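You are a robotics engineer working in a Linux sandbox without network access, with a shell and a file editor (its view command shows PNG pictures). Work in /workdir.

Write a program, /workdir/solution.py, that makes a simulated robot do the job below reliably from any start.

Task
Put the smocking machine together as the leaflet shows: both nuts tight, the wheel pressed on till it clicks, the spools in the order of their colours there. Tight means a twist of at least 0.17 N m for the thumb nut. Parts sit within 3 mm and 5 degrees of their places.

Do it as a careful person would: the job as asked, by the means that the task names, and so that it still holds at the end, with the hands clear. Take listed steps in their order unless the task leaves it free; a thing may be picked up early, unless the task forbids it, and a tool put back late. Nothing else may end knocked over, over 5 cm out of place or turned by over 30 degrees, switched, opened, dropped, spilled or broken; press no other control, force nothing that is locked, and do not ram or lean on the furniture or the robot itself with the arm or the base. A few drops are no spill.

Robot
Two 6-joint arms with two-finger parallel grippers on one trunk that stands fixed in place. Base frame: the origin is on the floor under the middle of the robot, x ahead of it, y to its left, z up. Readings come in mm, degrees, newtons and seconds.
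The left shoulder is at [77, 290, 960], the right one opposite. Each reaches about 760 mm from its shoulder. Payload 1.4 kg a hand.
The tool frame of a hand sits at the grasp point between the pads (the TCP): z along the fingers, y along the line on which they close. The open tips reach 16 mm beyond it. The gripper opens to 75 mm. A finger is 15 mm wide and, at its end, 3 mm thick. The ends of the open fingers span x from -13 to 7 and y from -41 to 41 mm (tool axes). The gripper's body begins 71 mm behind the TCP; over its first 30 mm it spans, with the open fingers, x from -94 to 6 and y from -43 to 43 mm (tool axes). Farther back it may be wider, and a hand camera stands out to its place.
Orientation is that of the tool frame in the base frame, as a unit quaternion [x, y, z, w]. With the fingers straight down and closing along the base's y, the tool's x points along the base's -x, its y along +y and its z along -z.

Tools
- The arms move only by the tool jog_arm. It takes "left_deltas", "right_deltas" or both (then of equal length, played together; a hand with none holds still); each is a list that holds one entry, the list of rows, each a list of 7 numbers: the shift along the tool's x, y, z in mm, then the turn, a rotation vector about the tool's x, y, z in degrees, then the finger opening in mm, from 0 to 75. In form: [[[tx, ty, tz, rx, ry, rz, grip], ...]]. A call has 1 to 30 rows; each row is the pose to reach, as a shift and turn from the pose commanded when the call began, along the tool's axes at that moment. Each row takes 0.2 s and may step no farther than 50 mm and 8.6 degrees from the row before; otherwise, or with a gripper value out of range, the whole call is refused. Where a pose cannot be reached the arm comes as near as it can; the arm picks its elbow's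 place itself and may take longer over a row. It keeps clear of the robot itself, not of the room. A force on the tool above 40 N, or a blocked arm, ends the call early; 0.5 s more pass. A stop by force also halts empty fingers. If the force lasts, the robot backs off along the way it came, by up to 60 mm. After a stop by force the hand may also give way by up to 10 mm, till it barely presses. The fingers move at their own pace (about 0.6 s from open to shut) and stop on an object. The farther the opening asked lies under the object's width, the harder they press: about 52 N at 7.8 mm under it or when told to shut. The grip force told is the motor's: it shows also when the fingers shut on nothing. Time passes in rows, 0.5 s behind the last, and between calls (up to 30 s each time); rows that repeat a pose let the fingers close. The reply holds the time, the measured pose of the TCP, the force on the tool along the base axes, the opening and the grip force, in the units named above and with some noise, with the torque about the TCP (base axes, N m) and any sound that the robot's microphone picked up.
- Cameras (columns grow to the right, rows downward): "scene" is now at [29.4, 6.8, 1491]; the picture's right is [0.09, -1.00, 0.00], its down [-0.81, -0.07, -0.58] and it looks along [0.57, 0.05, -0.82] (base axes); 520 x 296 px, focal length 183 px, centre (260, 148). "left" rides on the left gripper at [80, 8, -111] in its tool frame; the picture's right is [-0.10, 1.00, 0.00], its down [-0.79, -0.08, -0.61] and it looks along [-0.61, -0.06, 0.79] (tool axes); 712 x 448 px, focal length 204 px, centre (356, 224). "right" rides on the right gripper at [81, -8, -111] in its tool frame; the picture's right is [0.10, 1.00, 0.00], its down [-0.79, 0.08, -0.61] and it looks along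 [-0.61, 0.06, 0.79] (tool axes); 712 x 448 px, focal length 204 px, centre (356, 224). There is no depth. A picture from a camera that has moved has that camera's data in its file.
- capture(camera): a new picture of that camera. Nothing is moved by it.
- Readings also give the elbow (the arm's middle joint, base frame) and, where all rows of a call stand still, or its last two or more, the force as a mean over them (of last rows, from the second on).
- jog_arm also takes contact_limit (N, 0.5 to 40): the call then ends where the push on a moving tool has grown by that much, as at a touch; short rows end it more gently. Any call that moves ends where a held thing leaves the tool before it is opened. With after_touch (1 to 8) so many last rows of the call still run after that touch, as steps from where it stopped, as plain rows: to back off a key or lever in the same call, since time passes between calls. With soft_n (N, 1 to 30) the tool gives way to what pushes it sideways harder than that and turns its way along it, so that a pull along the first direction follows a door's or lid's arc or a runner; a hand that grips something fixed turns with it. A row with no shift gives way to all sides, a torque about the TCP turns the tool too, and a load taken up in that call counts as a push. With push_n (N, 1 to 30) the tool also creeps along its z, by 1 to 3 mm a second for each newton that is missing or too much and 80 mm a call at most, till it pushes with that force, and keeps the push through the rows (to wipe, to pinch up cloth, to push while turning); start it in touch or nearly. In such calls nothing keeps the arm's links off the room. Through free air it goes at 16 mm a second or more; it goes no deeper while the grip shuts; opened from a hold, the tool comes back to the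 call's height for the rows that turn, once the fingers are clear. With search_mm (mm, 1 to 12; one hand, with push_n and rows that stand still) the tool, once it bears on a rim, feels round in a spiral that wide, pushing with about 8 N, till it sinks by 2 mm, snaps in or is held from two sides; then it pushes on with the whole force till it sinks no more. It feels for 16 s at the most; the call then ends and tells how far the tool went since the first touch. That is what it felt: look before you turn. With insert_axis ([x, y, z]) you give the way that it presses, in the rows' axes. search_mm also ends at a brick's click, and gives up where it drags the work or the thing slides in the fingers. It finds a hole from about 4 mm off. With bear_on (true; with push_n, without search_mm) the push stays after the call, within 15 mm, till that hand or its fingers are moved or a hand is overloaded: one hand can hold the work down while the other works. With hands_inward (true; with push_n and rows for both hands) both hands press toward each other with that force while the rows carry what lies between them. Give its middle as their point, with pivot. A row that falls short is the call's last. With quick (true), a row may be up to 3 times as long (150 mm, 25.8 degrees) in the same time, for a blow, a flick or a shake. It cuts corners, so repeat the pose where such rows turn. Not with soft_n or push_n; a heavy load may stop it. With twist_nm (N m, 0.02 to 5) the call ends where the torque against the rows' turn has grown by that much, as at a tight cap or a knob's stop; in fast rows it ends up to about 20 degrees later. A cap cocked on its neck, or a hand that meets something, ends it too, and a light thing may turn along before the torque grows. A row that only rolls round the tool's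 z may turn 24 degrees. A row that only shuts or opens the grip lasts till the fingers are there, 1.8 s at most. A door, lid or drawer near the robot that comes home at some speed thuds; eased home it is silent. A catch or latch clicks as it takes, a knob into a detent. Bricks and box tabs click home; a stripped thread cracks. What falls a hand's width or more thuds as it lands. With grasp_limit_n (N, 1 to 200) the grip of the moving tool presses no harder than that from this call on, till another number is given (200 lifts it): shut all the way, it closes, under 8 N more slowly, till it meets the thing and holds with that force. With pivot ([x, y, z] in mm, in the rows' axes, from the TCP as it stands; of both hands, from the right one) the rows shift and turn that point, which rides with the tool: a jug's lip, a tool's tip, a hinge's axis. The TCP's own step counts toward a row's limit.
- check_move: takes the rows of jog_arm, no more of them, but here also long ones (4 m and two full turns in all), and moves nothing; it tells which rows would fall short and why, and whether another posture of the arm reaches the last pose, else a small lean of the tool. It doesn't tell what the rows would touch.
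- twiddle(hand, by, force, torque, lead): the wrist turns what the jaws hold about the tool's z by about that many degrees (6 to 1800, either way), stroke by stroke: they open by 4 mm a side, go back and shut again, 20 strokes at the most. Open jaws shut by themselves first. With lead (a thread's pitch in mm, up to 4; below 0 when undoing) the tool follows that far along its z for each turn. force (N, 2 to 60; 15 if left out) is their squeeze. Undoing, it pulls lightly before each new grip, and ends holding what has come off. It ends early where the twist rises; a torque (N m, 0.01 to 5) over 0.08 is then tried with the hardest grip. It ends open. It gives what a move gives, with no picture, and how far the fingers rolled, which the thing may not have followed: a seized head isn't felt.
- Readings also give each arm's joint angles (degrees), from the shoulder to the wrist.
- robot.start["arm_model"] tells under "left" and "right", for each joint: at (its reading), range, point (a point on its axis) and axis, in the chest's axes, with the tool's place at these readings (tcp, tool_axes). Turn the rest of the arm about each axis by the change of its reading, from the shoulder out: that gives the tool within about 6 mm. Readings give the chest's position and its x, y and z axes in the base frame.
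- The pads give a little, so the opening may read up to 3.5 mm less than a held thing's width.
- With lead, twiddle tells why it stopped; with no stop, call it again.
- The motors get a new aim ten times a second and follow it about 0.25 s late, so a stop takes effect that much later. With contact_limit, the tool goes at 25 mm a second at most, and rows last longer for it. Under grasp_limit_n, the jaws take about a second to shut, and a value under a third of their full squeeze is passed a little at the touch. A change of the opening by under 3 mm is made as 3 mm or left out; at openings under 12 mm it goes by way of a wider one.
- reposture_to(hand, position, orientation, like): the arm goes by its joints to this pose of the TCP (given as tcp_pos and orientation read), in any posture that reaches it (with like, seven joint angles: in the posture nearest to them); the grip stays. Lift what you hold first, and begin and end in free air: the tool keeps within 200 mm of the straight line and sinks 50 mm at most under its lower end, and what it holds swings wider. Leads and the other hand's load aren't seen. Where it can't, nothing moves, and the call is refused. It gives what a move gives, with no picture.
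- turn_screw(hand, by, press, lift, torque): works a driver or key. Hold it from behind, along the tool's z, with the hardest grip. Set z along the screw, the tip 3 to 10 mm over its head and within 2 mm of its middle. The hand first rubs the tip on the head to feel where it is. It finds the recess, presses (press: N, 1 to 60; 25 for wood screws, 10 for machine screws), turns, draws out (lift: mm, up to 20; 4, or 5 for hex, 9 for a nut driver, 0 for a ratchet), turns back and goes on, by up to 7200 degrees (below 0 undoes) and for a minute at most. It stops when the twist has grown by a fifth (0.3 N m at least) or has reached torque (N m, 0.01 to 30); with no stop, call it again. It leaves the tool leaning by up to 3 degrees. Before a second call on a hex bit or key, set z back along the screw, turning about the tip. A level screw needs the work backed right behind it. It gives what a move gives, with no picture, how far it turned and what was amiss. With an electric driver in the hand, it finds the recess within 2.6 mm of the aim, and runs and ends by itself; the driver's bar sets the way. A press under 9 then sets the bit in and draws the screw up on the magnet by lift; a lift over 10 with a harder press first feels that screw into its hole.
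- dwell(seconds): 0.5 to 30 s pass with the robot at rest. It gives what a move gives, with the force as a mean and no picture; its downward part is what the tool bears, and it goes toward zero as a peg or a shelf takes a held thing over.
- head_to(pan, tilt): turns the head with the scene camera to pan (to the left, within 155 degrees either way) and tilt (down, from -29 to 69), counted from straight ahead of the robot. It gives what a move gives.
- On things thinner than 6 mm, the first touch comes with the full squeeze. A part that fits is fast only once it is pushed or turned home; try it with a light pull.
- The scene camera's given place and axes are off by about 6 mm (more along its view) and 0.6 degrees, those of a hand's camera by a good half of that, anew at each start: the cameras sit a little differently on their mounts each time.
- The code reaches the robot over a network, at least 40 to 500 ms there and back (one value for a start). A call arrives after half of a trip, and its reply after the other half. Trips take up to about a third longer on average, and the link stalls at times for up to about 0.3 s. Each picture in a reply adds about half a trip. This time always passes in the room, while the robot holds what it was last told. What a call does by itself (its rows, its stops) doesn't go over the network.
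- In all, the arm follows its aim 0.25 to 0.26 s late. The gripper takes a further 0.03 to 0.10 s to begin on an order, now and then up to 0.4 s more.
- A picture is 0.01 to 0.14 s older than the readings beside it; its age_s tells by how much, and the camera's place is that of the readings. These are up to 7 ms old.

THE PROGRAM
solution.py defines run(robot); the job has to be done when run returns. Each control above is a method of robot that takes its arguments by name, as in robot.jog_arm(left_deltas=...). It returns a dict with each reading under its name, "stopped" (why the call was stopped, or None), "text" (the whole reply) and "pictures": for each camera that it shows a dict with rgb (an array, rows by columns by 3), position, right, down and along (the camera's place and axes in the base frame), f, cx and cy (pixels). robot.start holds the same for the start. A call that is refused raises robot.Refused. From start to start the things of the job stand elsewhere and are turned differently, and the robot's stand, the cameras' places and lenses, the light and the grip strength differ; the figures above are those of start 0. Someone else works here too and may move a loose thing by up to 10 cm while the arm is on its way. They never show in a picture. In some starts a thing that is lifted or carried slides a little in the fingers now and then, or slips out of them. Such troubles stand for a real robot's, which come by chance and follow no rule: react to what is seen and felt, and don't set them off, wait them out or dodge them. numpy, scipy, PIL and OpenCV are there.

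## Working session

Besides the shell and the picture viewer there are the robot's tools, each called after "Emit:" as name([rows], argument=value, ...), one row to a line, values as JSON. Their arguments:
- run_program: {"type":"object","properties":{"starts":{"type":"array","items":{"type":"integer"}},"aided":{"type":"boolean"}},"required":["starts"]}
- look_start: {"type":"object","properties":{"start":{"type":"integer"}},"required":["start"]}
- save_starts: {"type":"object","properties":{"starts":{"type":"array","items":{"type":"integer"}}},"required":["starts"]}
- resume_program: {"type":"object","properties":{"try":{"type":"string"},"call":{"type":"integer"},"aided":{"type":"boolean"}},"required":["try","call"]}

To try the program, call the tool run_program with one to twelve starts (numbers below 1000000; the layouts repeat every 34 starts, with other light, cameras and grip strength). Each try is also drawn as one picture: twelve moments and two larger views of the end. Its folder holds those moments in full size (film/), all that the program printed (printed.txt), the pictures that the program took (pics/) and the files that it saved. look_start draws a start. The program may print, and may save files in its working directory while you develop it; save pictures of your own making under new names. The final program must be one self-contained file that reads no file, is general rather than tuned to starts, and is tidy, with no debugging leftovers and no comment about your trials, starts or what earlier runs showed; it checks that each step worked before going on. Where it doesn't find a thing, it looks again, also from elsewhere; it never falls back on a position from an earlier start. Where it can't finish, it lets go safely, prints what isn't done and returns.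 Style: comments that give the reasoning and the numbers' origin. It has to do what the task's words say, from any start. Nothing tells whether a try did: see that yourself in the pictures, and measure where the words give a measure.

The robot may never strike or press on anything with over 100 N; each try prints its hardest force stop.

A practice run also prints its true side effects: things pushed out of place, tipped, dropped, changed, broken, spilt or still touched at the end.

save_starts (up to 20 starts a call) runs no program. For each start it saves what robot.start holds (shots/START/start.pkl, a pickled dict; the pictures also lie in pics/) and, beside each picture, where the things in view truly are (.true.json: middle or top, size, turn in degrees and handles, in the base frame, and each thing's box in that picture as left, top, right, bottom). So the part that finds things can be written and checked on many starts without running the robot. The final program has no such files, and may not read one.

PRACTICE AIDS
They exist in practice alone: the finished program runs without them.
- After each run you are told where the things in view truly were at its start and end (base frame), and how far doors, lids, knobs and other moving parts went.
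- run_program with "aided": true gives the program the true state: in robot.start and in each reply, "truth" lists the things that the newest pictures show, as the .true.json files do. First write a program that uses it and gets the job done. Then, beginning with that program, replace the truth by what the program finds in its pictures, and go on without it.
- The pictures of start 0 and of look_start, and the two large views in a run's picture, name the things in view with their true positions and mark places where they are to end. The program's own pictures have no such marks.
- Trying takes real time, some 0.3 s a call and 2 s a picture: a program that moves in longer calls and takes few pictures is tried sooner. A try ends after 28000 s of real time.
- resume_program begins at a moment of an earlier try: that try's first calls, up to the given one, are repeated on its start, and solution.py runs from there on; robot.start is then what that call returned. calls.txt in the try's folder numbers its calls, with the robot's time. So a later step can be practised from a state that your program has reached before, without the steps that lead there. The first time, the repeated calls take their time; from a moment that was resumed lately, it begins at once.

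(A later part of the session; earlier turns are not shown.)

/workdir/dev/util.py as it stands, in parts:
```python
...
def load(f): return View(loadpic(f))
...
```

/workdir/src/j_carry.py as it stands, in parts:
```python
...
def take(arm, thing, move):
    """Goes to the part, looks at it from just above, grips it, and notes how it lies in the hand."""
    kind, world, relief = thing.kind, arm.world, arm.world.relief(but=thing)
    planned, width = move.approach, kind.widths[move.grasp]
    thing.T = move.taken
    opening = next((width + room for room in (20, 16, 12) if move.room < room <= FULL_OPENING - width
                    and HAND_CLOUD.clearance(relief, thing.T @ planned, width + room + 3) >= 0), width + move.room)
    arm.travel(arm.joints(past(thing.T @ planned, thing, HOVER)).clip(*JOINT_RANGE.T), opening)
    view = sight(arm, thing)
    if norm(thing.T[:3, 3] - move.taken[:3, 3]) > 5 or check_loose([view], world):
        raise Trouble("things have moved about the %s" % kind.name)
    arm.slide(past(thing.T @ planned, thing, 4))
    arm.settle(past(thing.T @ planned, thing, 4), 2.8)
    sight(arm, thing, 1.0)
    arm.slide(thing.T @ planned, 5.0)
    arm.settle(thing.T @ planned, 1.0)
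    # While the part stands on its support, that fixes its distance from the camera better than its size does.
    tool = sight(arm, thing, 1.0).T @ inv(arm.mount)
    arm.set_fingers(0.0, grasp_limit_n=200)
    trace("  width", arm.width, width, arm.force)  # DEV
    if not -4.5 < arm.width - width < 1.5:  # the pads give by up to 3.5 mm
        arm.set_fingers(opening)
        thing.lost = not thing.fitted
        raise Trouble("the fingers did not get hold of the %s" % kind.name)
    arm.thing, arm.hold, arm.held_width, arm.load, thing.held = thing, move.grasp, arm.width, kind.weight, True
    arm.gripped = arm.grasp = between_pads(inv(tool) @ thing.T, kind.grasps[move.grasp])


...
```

```bash
cd /workdir && for s in 157 139 138 149; do echo == $s; grep -h "^strokes\|twist_nm\|  stop\|TROUBLE.*nut\|^nut\|DONE.*nut" runs/031_start$s/trace.txt | awk '/^nut/{l=$0;next} /twist_nm|stop/{if(l)print l; l=""} {print}' | sed 's/stopped in row//; s/the commanded pose is now the measured one//; s/grasp_limit_n/g/' | cut -c1-150 | head -44; done
```

```text
== 157
strokes right 40 -1.0 60 -45 4.571310026629541
nut 0.70 [-0.35 -1.74  1.16] #567 T(1.2 1.3 -0.6) yaw 127 tilt 0
  stop  21 (right hand): the held thing left the tool;  [-0.05 -0.06 -0.02]
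TROUBLE right thumb nut  21 (right hand): the held thing left the tool;  568 1464.0
strokes right 40 -1.0 60 -50 4.558888565993854
nut 0.72 [-0.57 -1.47  1.12] #578 T(1.6 1.0 -0.6) yaw 126 tilt 0
  stop  22 (right hand): the held thing left the tool;  [-0.04 -0.09 -0.04]
TROUBLE right thumb nut  22 (right hand): the held thing left the tool;  579 1502.0
strokes right 40 -1.0 60 -45 4.5642275806534025
nut 0.61 [ 1.23 -2.01 -0.28] #607 T(-0.8 -4.6 0.8) yaw 126 tilt 4
  stop  6 (right hand): the torque grew by the amount asked;  [ 0.07 -0.09 -0.08]
  stroke {'g': 40, 'twist_nm': 0.25} 0.25 -0.08 22.8 50 [-9.   1.2 -2.7]
nut 0.77 [-0.23 -0.82  0.48] #612 T(-0.3 0.3 0.1) yaw 122 tilt 0
  stop  7 (right hand): the torque grew by the amount asked;  [ 0.04 -0.1  -0.11]
  stroke {'g': 40, 'twist_nm': 0.25} 0.25 -0.11 23.2 47 [-9.6  1.1 -1.6]
DONE right thumb nut 617 1586.4
strokes right 45 -1.0 65 -20 6.162997630108095
nut 0.68 [ 0.01 -0.45  0.97] #745 T(0.9 -0.1 -0.4) yaw 39 tilt 0
  stroke {'g': 40, 'twist_nm': 0.25} 0.10 0.10 23.6 -20 [-9.03 -5.61  2.65]
nut 0.68 [-0.33 -0.74  0.67] #749 T(0.9 0.8 -0.1) yaw -46 tilt 0
  stroke {'g': 40, 'twist_nm': 0.25} 0.09 0.09 22.8 -19 [-8.75 -5.95  2.11]
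nut 0.71 [-0.   -0.17  0.41] #753 T(0.6 0.2 0.1) yaw -130 tilt 0
  stop  11 (right hand): the torque grew by the amount asked;  [ 0.02  0.03 -0.12]
  stroke {'g': 40, 'twist_nm': 0.25} 0.25 -0.12 22.8 21 [2.8 2.  0.5]
nut 0.70 [-0.31 -0.29  0.43] #757 T(0.6 0.6 0.1) yaw -157 tilt 0
  stop  8 (right hand): the torque grew by the amount asked;  [ 0.09 -0.04 -0.09]
  stroke {'g': 40, 'twist_nm': 0.25} 0.25 -0.09 23.2 42 [-8.6 -2.2 -0.3]
DONE left thumb nut 764 2062.8
== 139
strokes right 30 -1.0 80 -40 3.6882667181163376
nut 0.87 [-0.12 -1.07  0.87] #474 T(0.0 -0.1 -0.3) yaw 9 tilt 0
  stop  14 (right hand): the torque grew by the amount asked;  [-0.01  0.1  -0.17]
  stroke {'g': 40, 'twist_nm': 0.25} 0.25 -0.17 22.9 21 [0.8 1.8 0.5]
nut 0.83 [-0.02 -0.83  0.88] #478 T(0.9 0.6 -0.3) yaw -49 tilt 0
  stop  11 (right hand): the torque grew by the amount asked;  [ 0.06 -0.06 -0.29]
  stroke {'g': 40, 'twist_nm': 0.25} 0.25 -0.29 23.3 49 [-8.3 -0.4 -0.2]
DONE right thumb nut 485 1260.9
strokes left 40 -1.0 25 -85 4.497180650596985
nut 0.77 [-0.31 -0.06  0.66] #613 T(1.0 -0.4 -0.1) yaw -152 tilt 0
  stop  5 (left hand): the torque grew by the amount asked;  [ 0.   -0.11 -0.07]
  stroke {'g': 40, 'twist_nm': 0.25} 0.25 -0.07 22.9 20 [-7.9  7.1 -2.8]
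nut 0.78 [-1.15 -0.55  0.81] #617 T(1.8 0.1 -0.3) yaw -158 tilt 0
  stop  7 (left hand): the torque grew by the amount asked;  [-0.05 -0.11 -0.14]
  stroke {'g': 40, 'twist_nm': 0.25} 0.25 -0.14 22.9 13 [-6.7  7.1 -0.7]
DONE left thumb nut 626 1684.8
== 138
strokes right 45 -1.0 70 -25 5.436508505701832
nut 0.79 [-0.13 -0.94  0.87] #487 T(-0.0 0.2 -0.4) yaw -26 tilt 0
  stroke {'g': 40, 'twist_nm': 0.25} 0.18 0.18 23.8 -24 [-8.   -5.67  1.38]
nut 0.77 [-0.04 -0.81  0.51] #491 T(-0.1 0.1 -0.0) yaw -120 tilt 0
  stop  9 (right hand): the torque grew by the amount asked;  [ 0.04 -0.08 -0.11]
  stroke {'g': 40, 'twist_nm': 0.25} 0.25 -0.11 23.2 44 [-8.5 -2.3 -1.1]
nut 0.77 [-0.34 -0.81  0.55] #499 T(0.2 0.1 -0.0) yaw -132 tilt 0
  stroke {'g': 40, 'twist_nm': 0.25} 0.18 0.18 23.0 -23 [-7.37 -6.19  1.37]
nut 0.79 [-0.27 -0.74  0.58] #506 T(0.1 0.0 -0.1) yaw -134 tilt 0
  stop  13 (right hand): the held thing left the tool;  [-0.09  0.02 -0.09]
TROUBLE right thumb nut  13 (right hand): the held thing left the tool;  512 1123.1
strokes right 45 -1.0 70 -25 5.4302817207801635
nut 0.78 [-0.47 -0.79  0.58] #544 T(0.3 1.1 -0.1) yaw -137 tilt 0
  stop  16 (right hand): the torque grew by the amount asked;  [-0.05  0.06 -0.08]
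  stroke {'g': 40, 'twist_nm': 0.25} 0.25 -0.08 23.2 2 [5.5 3.2 1.3]
nut 0.78 [-0.27 -1.34  0.76] #550 T(-0.2 0.7 -0.3) yaw -138 tilt 0
  stop  12 (right hand): the held thing left the tool;  [-0.02  0.04 -0.1 ]
TROUBLE right thumb nut  12 (right hand): the held thing left the tool;  554 1210.1
strokes right 45 -1.0 70 -25 5.433083034042685
nut 0.78 [-0.32 -0.62  0.55] #576 T(-0.1 0.8 -0.0) yaw -137 tilt 0
  stop  13 (right hand): the held thing left the tool;  [ 0.   -0.05  0.02]
TROUBLE right thumb nut  13 (right hand): the held thing left the tool;  577 1262.1
strokes right 45 -1.0 70 -25 5.432722940971624
nut 0.57 [1.12 0.11 2.51] #603 T(9.4 5.1 -2.0) yaw -118 tilt 9
  stop  15 (right hand): the held thing left the tool;  [ 0.08 -0.06  0.03]
TROUBLE right thumb nut  15 (right hand): the held thing left the tool;  605 1321.6
TROUBLE left thumb nut the left thumb nut does not sit right 704 1589.8
TROUBLE left thumb nut the thumb nut is not where it was 762 1782.1
TROUBLE left thumb nut the part for the left thumb nut is missing 818 1966.9
TROUBLE left thumb nut the part for the left thumb nut is missing 876 2157.9
TROUBLE left thumb nut the part for the left thumb nut is missing 932 2341.8
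TROUBLE left thumb nut the left arm does not reach there 990 2532.9
== 149
strokes right 20 -1.0 90 -50 2.5580022879908326
nut 0.83 [-0.16 -1.24  0.95] #402 T(0.4 0.2 -0.4) yaw 72 tilt 0
  stop  10 (right hand): the torque grew by the amount asked;  [ 0.   -0.02 -0.1 ]
  stroke {'g': 40, 'twist_nm': 0.25} 0.25 -0.10 23.2 63 [-8.3 -2.2 -0.3]
nut 0.84 [-0.15 -0.76  0.9 ] #406 T(-0.6 0.7 -0.4) yaw 66 tilt 0
  stroke {'g': 40, 'twist_nm': 0.25} 0.20 0.20 23.2 -48 [-8.29 -4.7   0.25]
nut 0.77 [-0.19 -1.06  0.93] #412 T(-0.6 0.0 -0.4) yaw 56 tilt 0
  stop  5 (right hand): the torque grew by the amount asked;  [ 0.   -0.12 -0.06]
  stroke {'g': 40, 'twist_nm': 0.25} 0.25 -0.06 23.2 90 [-9.5 -2.2  0.4]
nut 0.79 [-0.26 -1.34  1.11] #416 T(-0.5 0.3 -0.6) yaw 56 tilt 0
  stop  6 (right hand): the torque grew by the amount asked;  [-0.03 -0.03 -0.13]
  stroke {'g': 40, 'twist_nm': 0.25} 0.25 -0.13 23.2 88 [-9.  -1.4 -1.8]
DONE right thumb nut 422 1164.9
strokes left 30 -1.0 30 -90 3.5506098234364267
nut 0.76 [-0.68 -0.28  1.28] #556 T(0.5 0.3 -0.8) yaw 131 tilt 0
  stop  7 (left hand): the torque grew by the amount asked;  [-0.06 -0.01 -0.11]
  stroke {'g': 40, 'twist_nm': 0.25} 0.25 -0.11 22.9 16 [-7.3  5.8 -0.1]
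nut 0.76 [-0.89 -0.06  1.25] #563 T(0.7 0.1 -0.7) yaw 127 tilt 0
  stop  8 (left hand): the torque grew by the amount asked;  [-0.05 -0.05 -0.15]
  stroke {'g': 40, 'twist_nm': 0.25} 0.25 -0.15 23.2 15 [-7.6  6.6 -3.1]
DONE left thumb nut 568 1656.5
```

```bash
cd /workdir && cat > dev/n2.py <<'E'
import sys,pickle,glob,numpy as np
for run in sys.argv[1:]:
    d=glob.glob('/workdir/runs/'+run+'*')[0]; log,notes=pickle.load(open(d+'/log.pkl','rb')); B=notes[0]['B']; last={}; out=[]
    for n,nm,k,r in log:
        for t in r.get('truth') or []:
            c=np.array(t['centre'])-B
            if t['name']=='slotted cheek' and abs(c[0]-25)<20 and 70<abs(c[1])<100 and c[2]<801:
                s='L' if c[1]>0 else 'R'; st=t['tilt']
                if abs(st-last.get(s,0))>=2 or (st==0 and last.get(s,0)): out.append('%s#%d:%d'%(s,n,st)); last[s]=st
    print(run,' '.join(out))
E
python dev/n2.py 031_start{136,138,139,144,149,155,157} 030_start{109,123} 027_start103
```

```text
031_start136 L#598:8 L#637:1 L#643:7 L#645:0 R#705:3 R#716:1 R#738:0
031_start138 R#512:9 R#543:0 R#554:8 R#575:0 R#577:10 R#663:8 R#671:0 L#1016:3 L#1018:5 R#1030:2 L#1031:2 R#1035:4 L#1037:4 R#1037:1 R#1180:0 L#1218:2 L#1333:0
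031_start139 R#69:3 R#107:0 R#195:6 R#201:0 L#647:3 L#649:5 L#730:2 R#730:2 L#736:5 L#738:0 R#738:0
031_start144 L#518:3 L#520:5 L#530:3 L#533:1 L#534:3 R#534:5 L#538:5 R#539:3 L#540:3 R#542:1 L#544:0 R#704:0
031_start149 L#587:4 L#670:0 R#670:2 R#678:0
031_start155 L#531:2 L#536:4 L#627:0
031_start157 R#568:4 R#569:0 R#579:5 R#609:0
030_start109 
030_start123 Traceback (most recent call last):
  File "/workdir/dev/n2.py", line 3, in <module>
    d=glob.glob('/workdir/runs/'+run+'*')[0]; log,notes=pickle.load(open(d+'/log.pkl','rb')); B=notes[0]['B']; last={}; out=[]
                                                                                                ~~~~~^^^
IndexError: list index out of range
```

```bash
cd /workdir && for s in 157 139 155 138; do echo == $s; grep -B1 "  rim 27 " runs/031_start$s/trace.txt | grep -v "^--" | sed 's/\[.*#/#/' | paste - - | cut -c1-170; done; echo; grep -B1 "  rim 22.0 " runs/031_start138/trace.txt | grep -v "^--" | sed 's/\[.*#/#/' | paste - - | cut -c1-170;  grep -B1 "  rim 8.7 " runs/031_start{136,149}/trace.txt -h | grep -v "^--" | sed 's/\[.*#/#/' | paste - - | cut -c1-170; grep -B1 "  rim 10 " runs/031_start*/trace.txt -h | grep -v "^--" | sed 's/\[.*#/#/' | paste - - | cut -c1-170
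```

```text
== 157
  hold 0.70 172 #176 T(-0.2 0.0 0.0)	  rim 27 [0. 0. 0.] 27.0 [-9.4 -0.7  4.2] [ 2.17  0.72 -0.01]
  hold 0.69 167 #181 T(-0.3 -0.5 0.0)	  rim 27 [0. 0. 0.] 27.0 [-9.9 -2.3  4.1] [2.33 1.18 0.02]
  hold 0.71 169 #186 T(0.2 -0.5 0.0)	  rim 27 [-1.2  0.   0. ] 27.0 [-9.9 -1.3  3.2] [0.81 1.23 0.04]
  hold 0.70 172 #191 T(0.3 -0.7 0.1)	  rim 27 [1.2 0.  0. ] 26.9 [-10.2  -1.4   4.4] [2.69 1.52 0.04]
  hold 0.71 173 #195 T(-0.2 -0.5 0.1)	  rim 27 [-0.   1.2  0. ] 26.9 [-9.6 -1.1  3.7] [ 2.32  1.19 -0.02]
  hold 0.69 165 #200 T(-0.4 -0.7 0.1)	  rim 27 [ 0.  -1.2  0. ] 26.9 [6. 0. 9.] [ 1.43  0.44 -0.01]
  hold 0.71 174 #235 T(0.5 -0.3 -0.3)	  rim 27 [0. 0. 0.] 27.3 [-9.9 -1.   4.6] [ 1.1   0.96 -0.06]
  hold 0.73 182 #239 T(0.2 -0.4 -0.3)	  rim 27 [0. 0. 0.] 27.3 [-10.3  -1.1   4.5] [1.38 1.03 0.05]
  hold 0.71 171 #243 T(1.0 0.1 -0.3)	  rim 27 [-1.2  0.   0. ] 27.4 [-5.7 -1.   7.3] [ 0.65  1.73 -0.05]
  hold 0.67 165 #247 T(0.5 -0.6 -0.2)	  rim 27 [1.2 0.  0. ] 27.2 [-10.7  -1.5   3.1] [ 3.14  1.15 -0.03]
  hold 0.70 172 #251 T(0.8 -0.4 -0.3)	  rim 27 [-0.   1.2  0. ] 27.3 [-9.8 -1.7  4.9] [ 1.83  2.08 -0.04]
  hold 0.73 177 #255 T(0.7 -0.4 -0.2)	  rim 27 [ 0.  -1.2  0. ] 27.3 [-10.7  -1.4   5.4] [ 0.95  0.17 -0.01]
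  hold 0.74 192 #290 T(0.3 -0.0 -0.0)	  rim 27 [0. 0. 0.] 27.1 [-9.9 -2.1  1.2] [ 3.17 -0.13  0.04]
  hold 0.72 165 #295 T(0.1 0.4 -0.3)	  rim 27 [0. 0. 0.] 19.3 [-0.1  0.3 -2. ] [-0.83 -0.57  0.13]
  hold 0.64 109 #321 T(-1.0 0.7 -0.5)	  rim 27 [0. 0. 0.] 17.5 [-3.8  4.6 -2.5] [-0.21 -0.51 -0.04]
== 139
  hold 0.55 77 #190 T(3.4 0.8 1.0)	  rim 27 [0. 0. 0.] 26.0 [-7.6 11.1  1.6] [ 1.72 -3.18 -0.02]
  hold 0.60 81 #194 T(3.1 -0.4 0.6)	  rim 27 [0. 0. 0.] 24.4 [ 4.1 -8.4  5. ] [-1.46 -1.8  -0.15]
  hold 0.52 56 #236 T(1.5 -0.2 0.0)	  rim 27 [0. 0. 0.] 14.0 [-1.6  3.4 -2.6] [-1.9   0.04 -0.16]
  hold 0.79 156 #260 T(0.4 -0.3 -0.3)	  rim 27 [0. 0. 0.] 27.3 [-8.   6.1  2.4] [ 1.53 -1.11 -0.03]
  hold 0.75 149 #264 T(0.3 0.3 -0.3)	  rim 27 [0. 0. 0.] 27.4 [-8.6  4.5  4.4] [ 1.63 -1.75 -0.06]
  hold 0.79 155 #268 T(0.6 -0.0 -0.2)	  rim 27 [-1.2  0.   0. ] 27.3 [-8.3  4.5  6. ] [ 0.34 -1.44 -0.08]
  hold 0.79 157 #272 T(0.4 0.5 -0.2)	  rim 27 [1.2 0.  0. ] 27.2 [-6.7  3.8  4.7] [ 1.51 -0.93 -0.04]
  hold 0.75 122 #276 T(0.6 0.4 -0.4)	  rim 27 [-0.   1.2  0. ] 16.4 [ 7.9 -4.3 -1.9] [-0.88  1.09  0.06]
== 155
  hold 0.59 129 #144 T(0.5 -0.3 -0.3)	  rim 27 [0. 0. 0.] 27.3 [-6.1 -1.4  8.4] [ 1.66  0.64 -0.09]
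  hold 0.58 124 #148 T(1.3 0.2 -0.1)	  rim 27 [0. 0. 0.] 27.1 [-7.  -1.1  8.8] [ 0.93  0.09 -0.15]
  hold 0.60 119 #152 T(0.6 0.5 -0.7)	  rim 27 [-1.2  0.   0. ] 19.7 [-1.  -0.1 -2.1] [-1.59 -0.29  0.  ]
  hold 0.65 129 #179 T(0.5 0.1 -0.3)	  rim 27 [0. 0. 0.] 27.3 [ 1.6 -1.9  7. ] [ 3.71 -1.82 -0.07]
  hold 0.68 113 #184 T(1.1 -0.4 -0.3)	  rim 27 [0. 0. 0.] 17.3 [-2.9  2.9 -2.1] [-1.15  0.65  0.01]
== 138
  hold 0.66 169 #196 T(-0.4 -0.4 0.1)	  rim 27 [0. 0. 0.] 26.9 [-0.4 -0.4  4.3] [ 4.85  2.52 -0.04]
  hold 0.68 176 #201 T(0.3 -0.5 0.1)	  rim 27 [0. 0. 0.] 26.9 [-9.5 -3.   3.6] [ 6.14  2.63 -0.09]
  hold 0.66 150 #205 T(-0.1 -0.1 -0.2)	  rim 27 [-1.2  0.   0. ] 19.2 [-5.4 -2.  -2.2] [-0.53 -0.67 -0.04]
  hold 0.62 133 #229 T(-1.1 0.2 -0.0)	  rim 27 [0. 0. 0.] 27.0 [-5.4  1.7  5.2] [ 2.92 -1.18  0.1 ]
  hold 0.69 120 #233 T(-1.0 0.6 0.1)	  rim 27 [0. 0. 0.] 16.9 [-3.1  1.4 -2.5] [-0.58  1.04  0.15]

  hold 0.79 221 #1181 T(-0.3 1.3 0.5)	  rim 22.0 [0. 0. 0.] 12.5 [-1.2  0.4 -2.9] [-0.08 -0.29  0.05]
  hold 0.70 170 #1209 T(-0.4 1.3 0.3)	  rim 22.0 [0. 0. 0.] 21.7 [-8.6  5.7  5.9] [-0.88  0.83  0.08]
  hold 0.66 164 #1213 T(-0.5 0.9 0.2)	  rim 22.0 [0. 0. 0.] 21.8 [-3.9  3.6  7. ] [-1.79  1.18 -0.01]
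  hold 0.69 168 #1217 T(-0.5 1.0 0.4)	  rim 22.0 [-1.2  0.   0. ] 21.6 [-5.7  4.   7.7] [-3.87  1.09  0.06]
  hold 0.69 161 #1221 T(-0.5 0.8 0.3)	  rim 22.0 [1.2 0.  0. ] 21.7 [ 3.6 -2.   8.4] [-1.91  0.29  0.09]
  hold 0.67 158 #1225 T(-0.5 0.9 0.3)	  rim 22.0 [-0.   1.2  0. ] 21.7 [-9.2  5.4  6.9] [-1.78  1.89 -0.1 ]
  hold 0.68 160 #1229 T(-0.5 1.0 0.4)	  rim 22.0 [ 0.  -1.2  0. ] 21.6 [-2.8  2.   8. ] [-1.78  1.04  0.11]
  hold 0.70 161 #1312 T(-0.3 1.1 -0.2)	  rim 22.0 [0. 0. 0.] 12.2 [-1.7  0.3 -2.3] [-0.8   0.23  0.13]
  hold 0.57 147 #1334 T(0.8 0.3 0.4)	  rim 22.0 [0. 0. 0.] 14.6 [-4.4  2.6 -0.1] [-0.22 -0.54  0.13]
  hold 0.66 169 #1357 T(-0.6 1.4 0.5)	  rim 22.0 [0. 0. 0.] 21.5 [-8.9  5.   4.4] [1.48 0.55 0.07]
  hold 0.66 169 #1361 T(-0.6 0.6 0.6)	  rim 22.0 [0. 0. 0.] 13.4 [-4.5  2.4 -1.9] [-0.69 -0.35  0.07]
  hold 0.64 136 #1383 T(-1.2 1.5 0.6)	  rim 22.0 [0. 0. 0.] 11.4 [-0.8  1.1 -2.8] [ 0.27 -0.51  0.09]
  hold 0.81 106 #301 T(0.1 0.1 -0.1)	  rim 8.7 [0. 0. 0.] 9.6 [-9.1 -2.4  1.7] [1.63 0.93 0.1 ]
  hold 0.79 104 #305 T(-0.5 -0.5 0.1)	  rim 8.7 [0. 0. 0.] 6.4 [-10.5  -2.1  -2.3] [0.04 0.04 0.01]
  hold 0.76 104 #421 T(0.2 0.1 -0.0)	  rim 8.7 [0. 0. 0.] 9.5 [-8.9 -4.7  2. ] [ 4.06 -2.16  0.01]
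  hold 0.76 104 #427 T(-0.7 0.2 0.3)	  rim 8.7 [0. 0. 0.] 9.2 [-6.  -3.3  3.5] [ 4.15 -0.33  0.07]
  hold 0.76 105 #431 T(-1.2 0.3 0.3)	  rim 8.7 [-1.2  0.   0. ] 9.2 [2.6 1.7 6.2] [ 2.61 -0.36  0.03]
  hold 0.73 101 #435 T(0.3 0.2 -0.1)	  rim 8.7 [1.2 0.  0. ] 9.6 [-8.6 -6.7  2.2] [ 4.22  0.78 -0.08]
  hold 0.72 97 #509 T(-0.5 0.4 0.0)	  rim 8.7 [0. 0. 0.] 6.5 [-4.7 -3.3  1.6] [ 0.45  0.55 -0.03]
  hold 0.72 107 #322 T(0.5 -0.2 0.2)	  rim 8.7 [0. 0. 0.] 6.3 [-3.2 -1.4  1.6] [-0.22  0.19  0.05]
  hold 0.71 90 #442 T(0.0 -0.6 -0.1)	  rim 8.7 [0. 0. 0.] 9.6 [-7.1  4.3  3. ] [-0.73 -1.   -0.01]
  hold 0.78 98 #446 T(-0.0 0.3 0.0)	  rim 8.7 [0. 0. 0.] 9.5 [-5.2  2.   4.6] [-2.45  0.1   0.12]
  hold 0.74 93 #451 T(0.0 -0.4 -0.1)	  rim 8.7 [-1.2  0.   0. ] 9.6 [-8.9  5.5  0.4] [-1.7  -0.28  0.18]
  hold 0.75 95 #456 T(-0.2 0.1 0.1)	  rim 8.7 [1.2 0.  0. ] 6.4 [-9.5  5.6 -1.9] [-0.1  -0.12  0.03]
  hold 0.74 136 #692 T(1.1 -0.8 0.4)	  rim 10 [0. 0. 0.] 1.5 [ 2.7  0.2 -2.1] [ 0.24 -0.14  0.6 ]
  hold 0.86 151 #1013 T(-0.7 -1.7 8.0)	  rim 10 [0. 0. 0.] 6.0 [-1.8 -1.7 -0.6] [-1.98  0.04 -0.92]
  hold 0.71 93 #646 T(0.4 -0.2 2.2)	  rim 10 [0. 0. 0.] 6.6 [-9.  -2.6  0.5] [0.15 0.05 4.99]
  hold 0.92 104 #716 T(-0.0 -1.7 9.2)	  rim 10 [0. 0. 0.] 3.3 [ 4.7 -2.6 -1.9] [-1.97  0.01  1.04]
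  hold 0.83 151 #515 T(0.1 -1.3 8.1)	  rim 10 [0. 0. 0.] 6.4 [-4.8 -3.4  0.2] [-1.32  0.12  1.02]
  hold 0.87 111 #584 T(-0.3 -1.8 7.7)	  rim 10 [0. 0. 0.] 7.0 [-7.1 -1.9  1.4] [2.   0.06 2.42]
  hold 0.83 106 #653 T(-0.4 -0.8 7.2)	  rim 10 [0. 0. 0.] 3.9 [-5.3 -0.3 -0.1] [1.89 0.04 2.88]
  hold 0.77 131 #532 T(-0.1 0.6 8.6)	  rim 10 [0. 0. 0.] 7.6 [-6.  -1.   0.5] [1.41 0.09 1.45]
  hold 0.80 115 #537 T(-0.1 0.4 8.7)	  rim 10 [0. 0. 0.] 6.4 [-7.1 -0.4  1.6] [0.4  0.1  1.38]
  hold 0.91 97 #600 T(-0.3 -1.5 10.1)	  rim 10 [0. 0. 0.] 3.8 [-5.5 -0.4 -1.4] [1.04 0.04 1.04]
  hold 0.67 109 #784 T(-0.3 0.1 2.3)	  rim 10 [0. 0. 0.] 2.5 [ 7.  -2.4 -2.6] [-0.45  0.05 -0.91]
```

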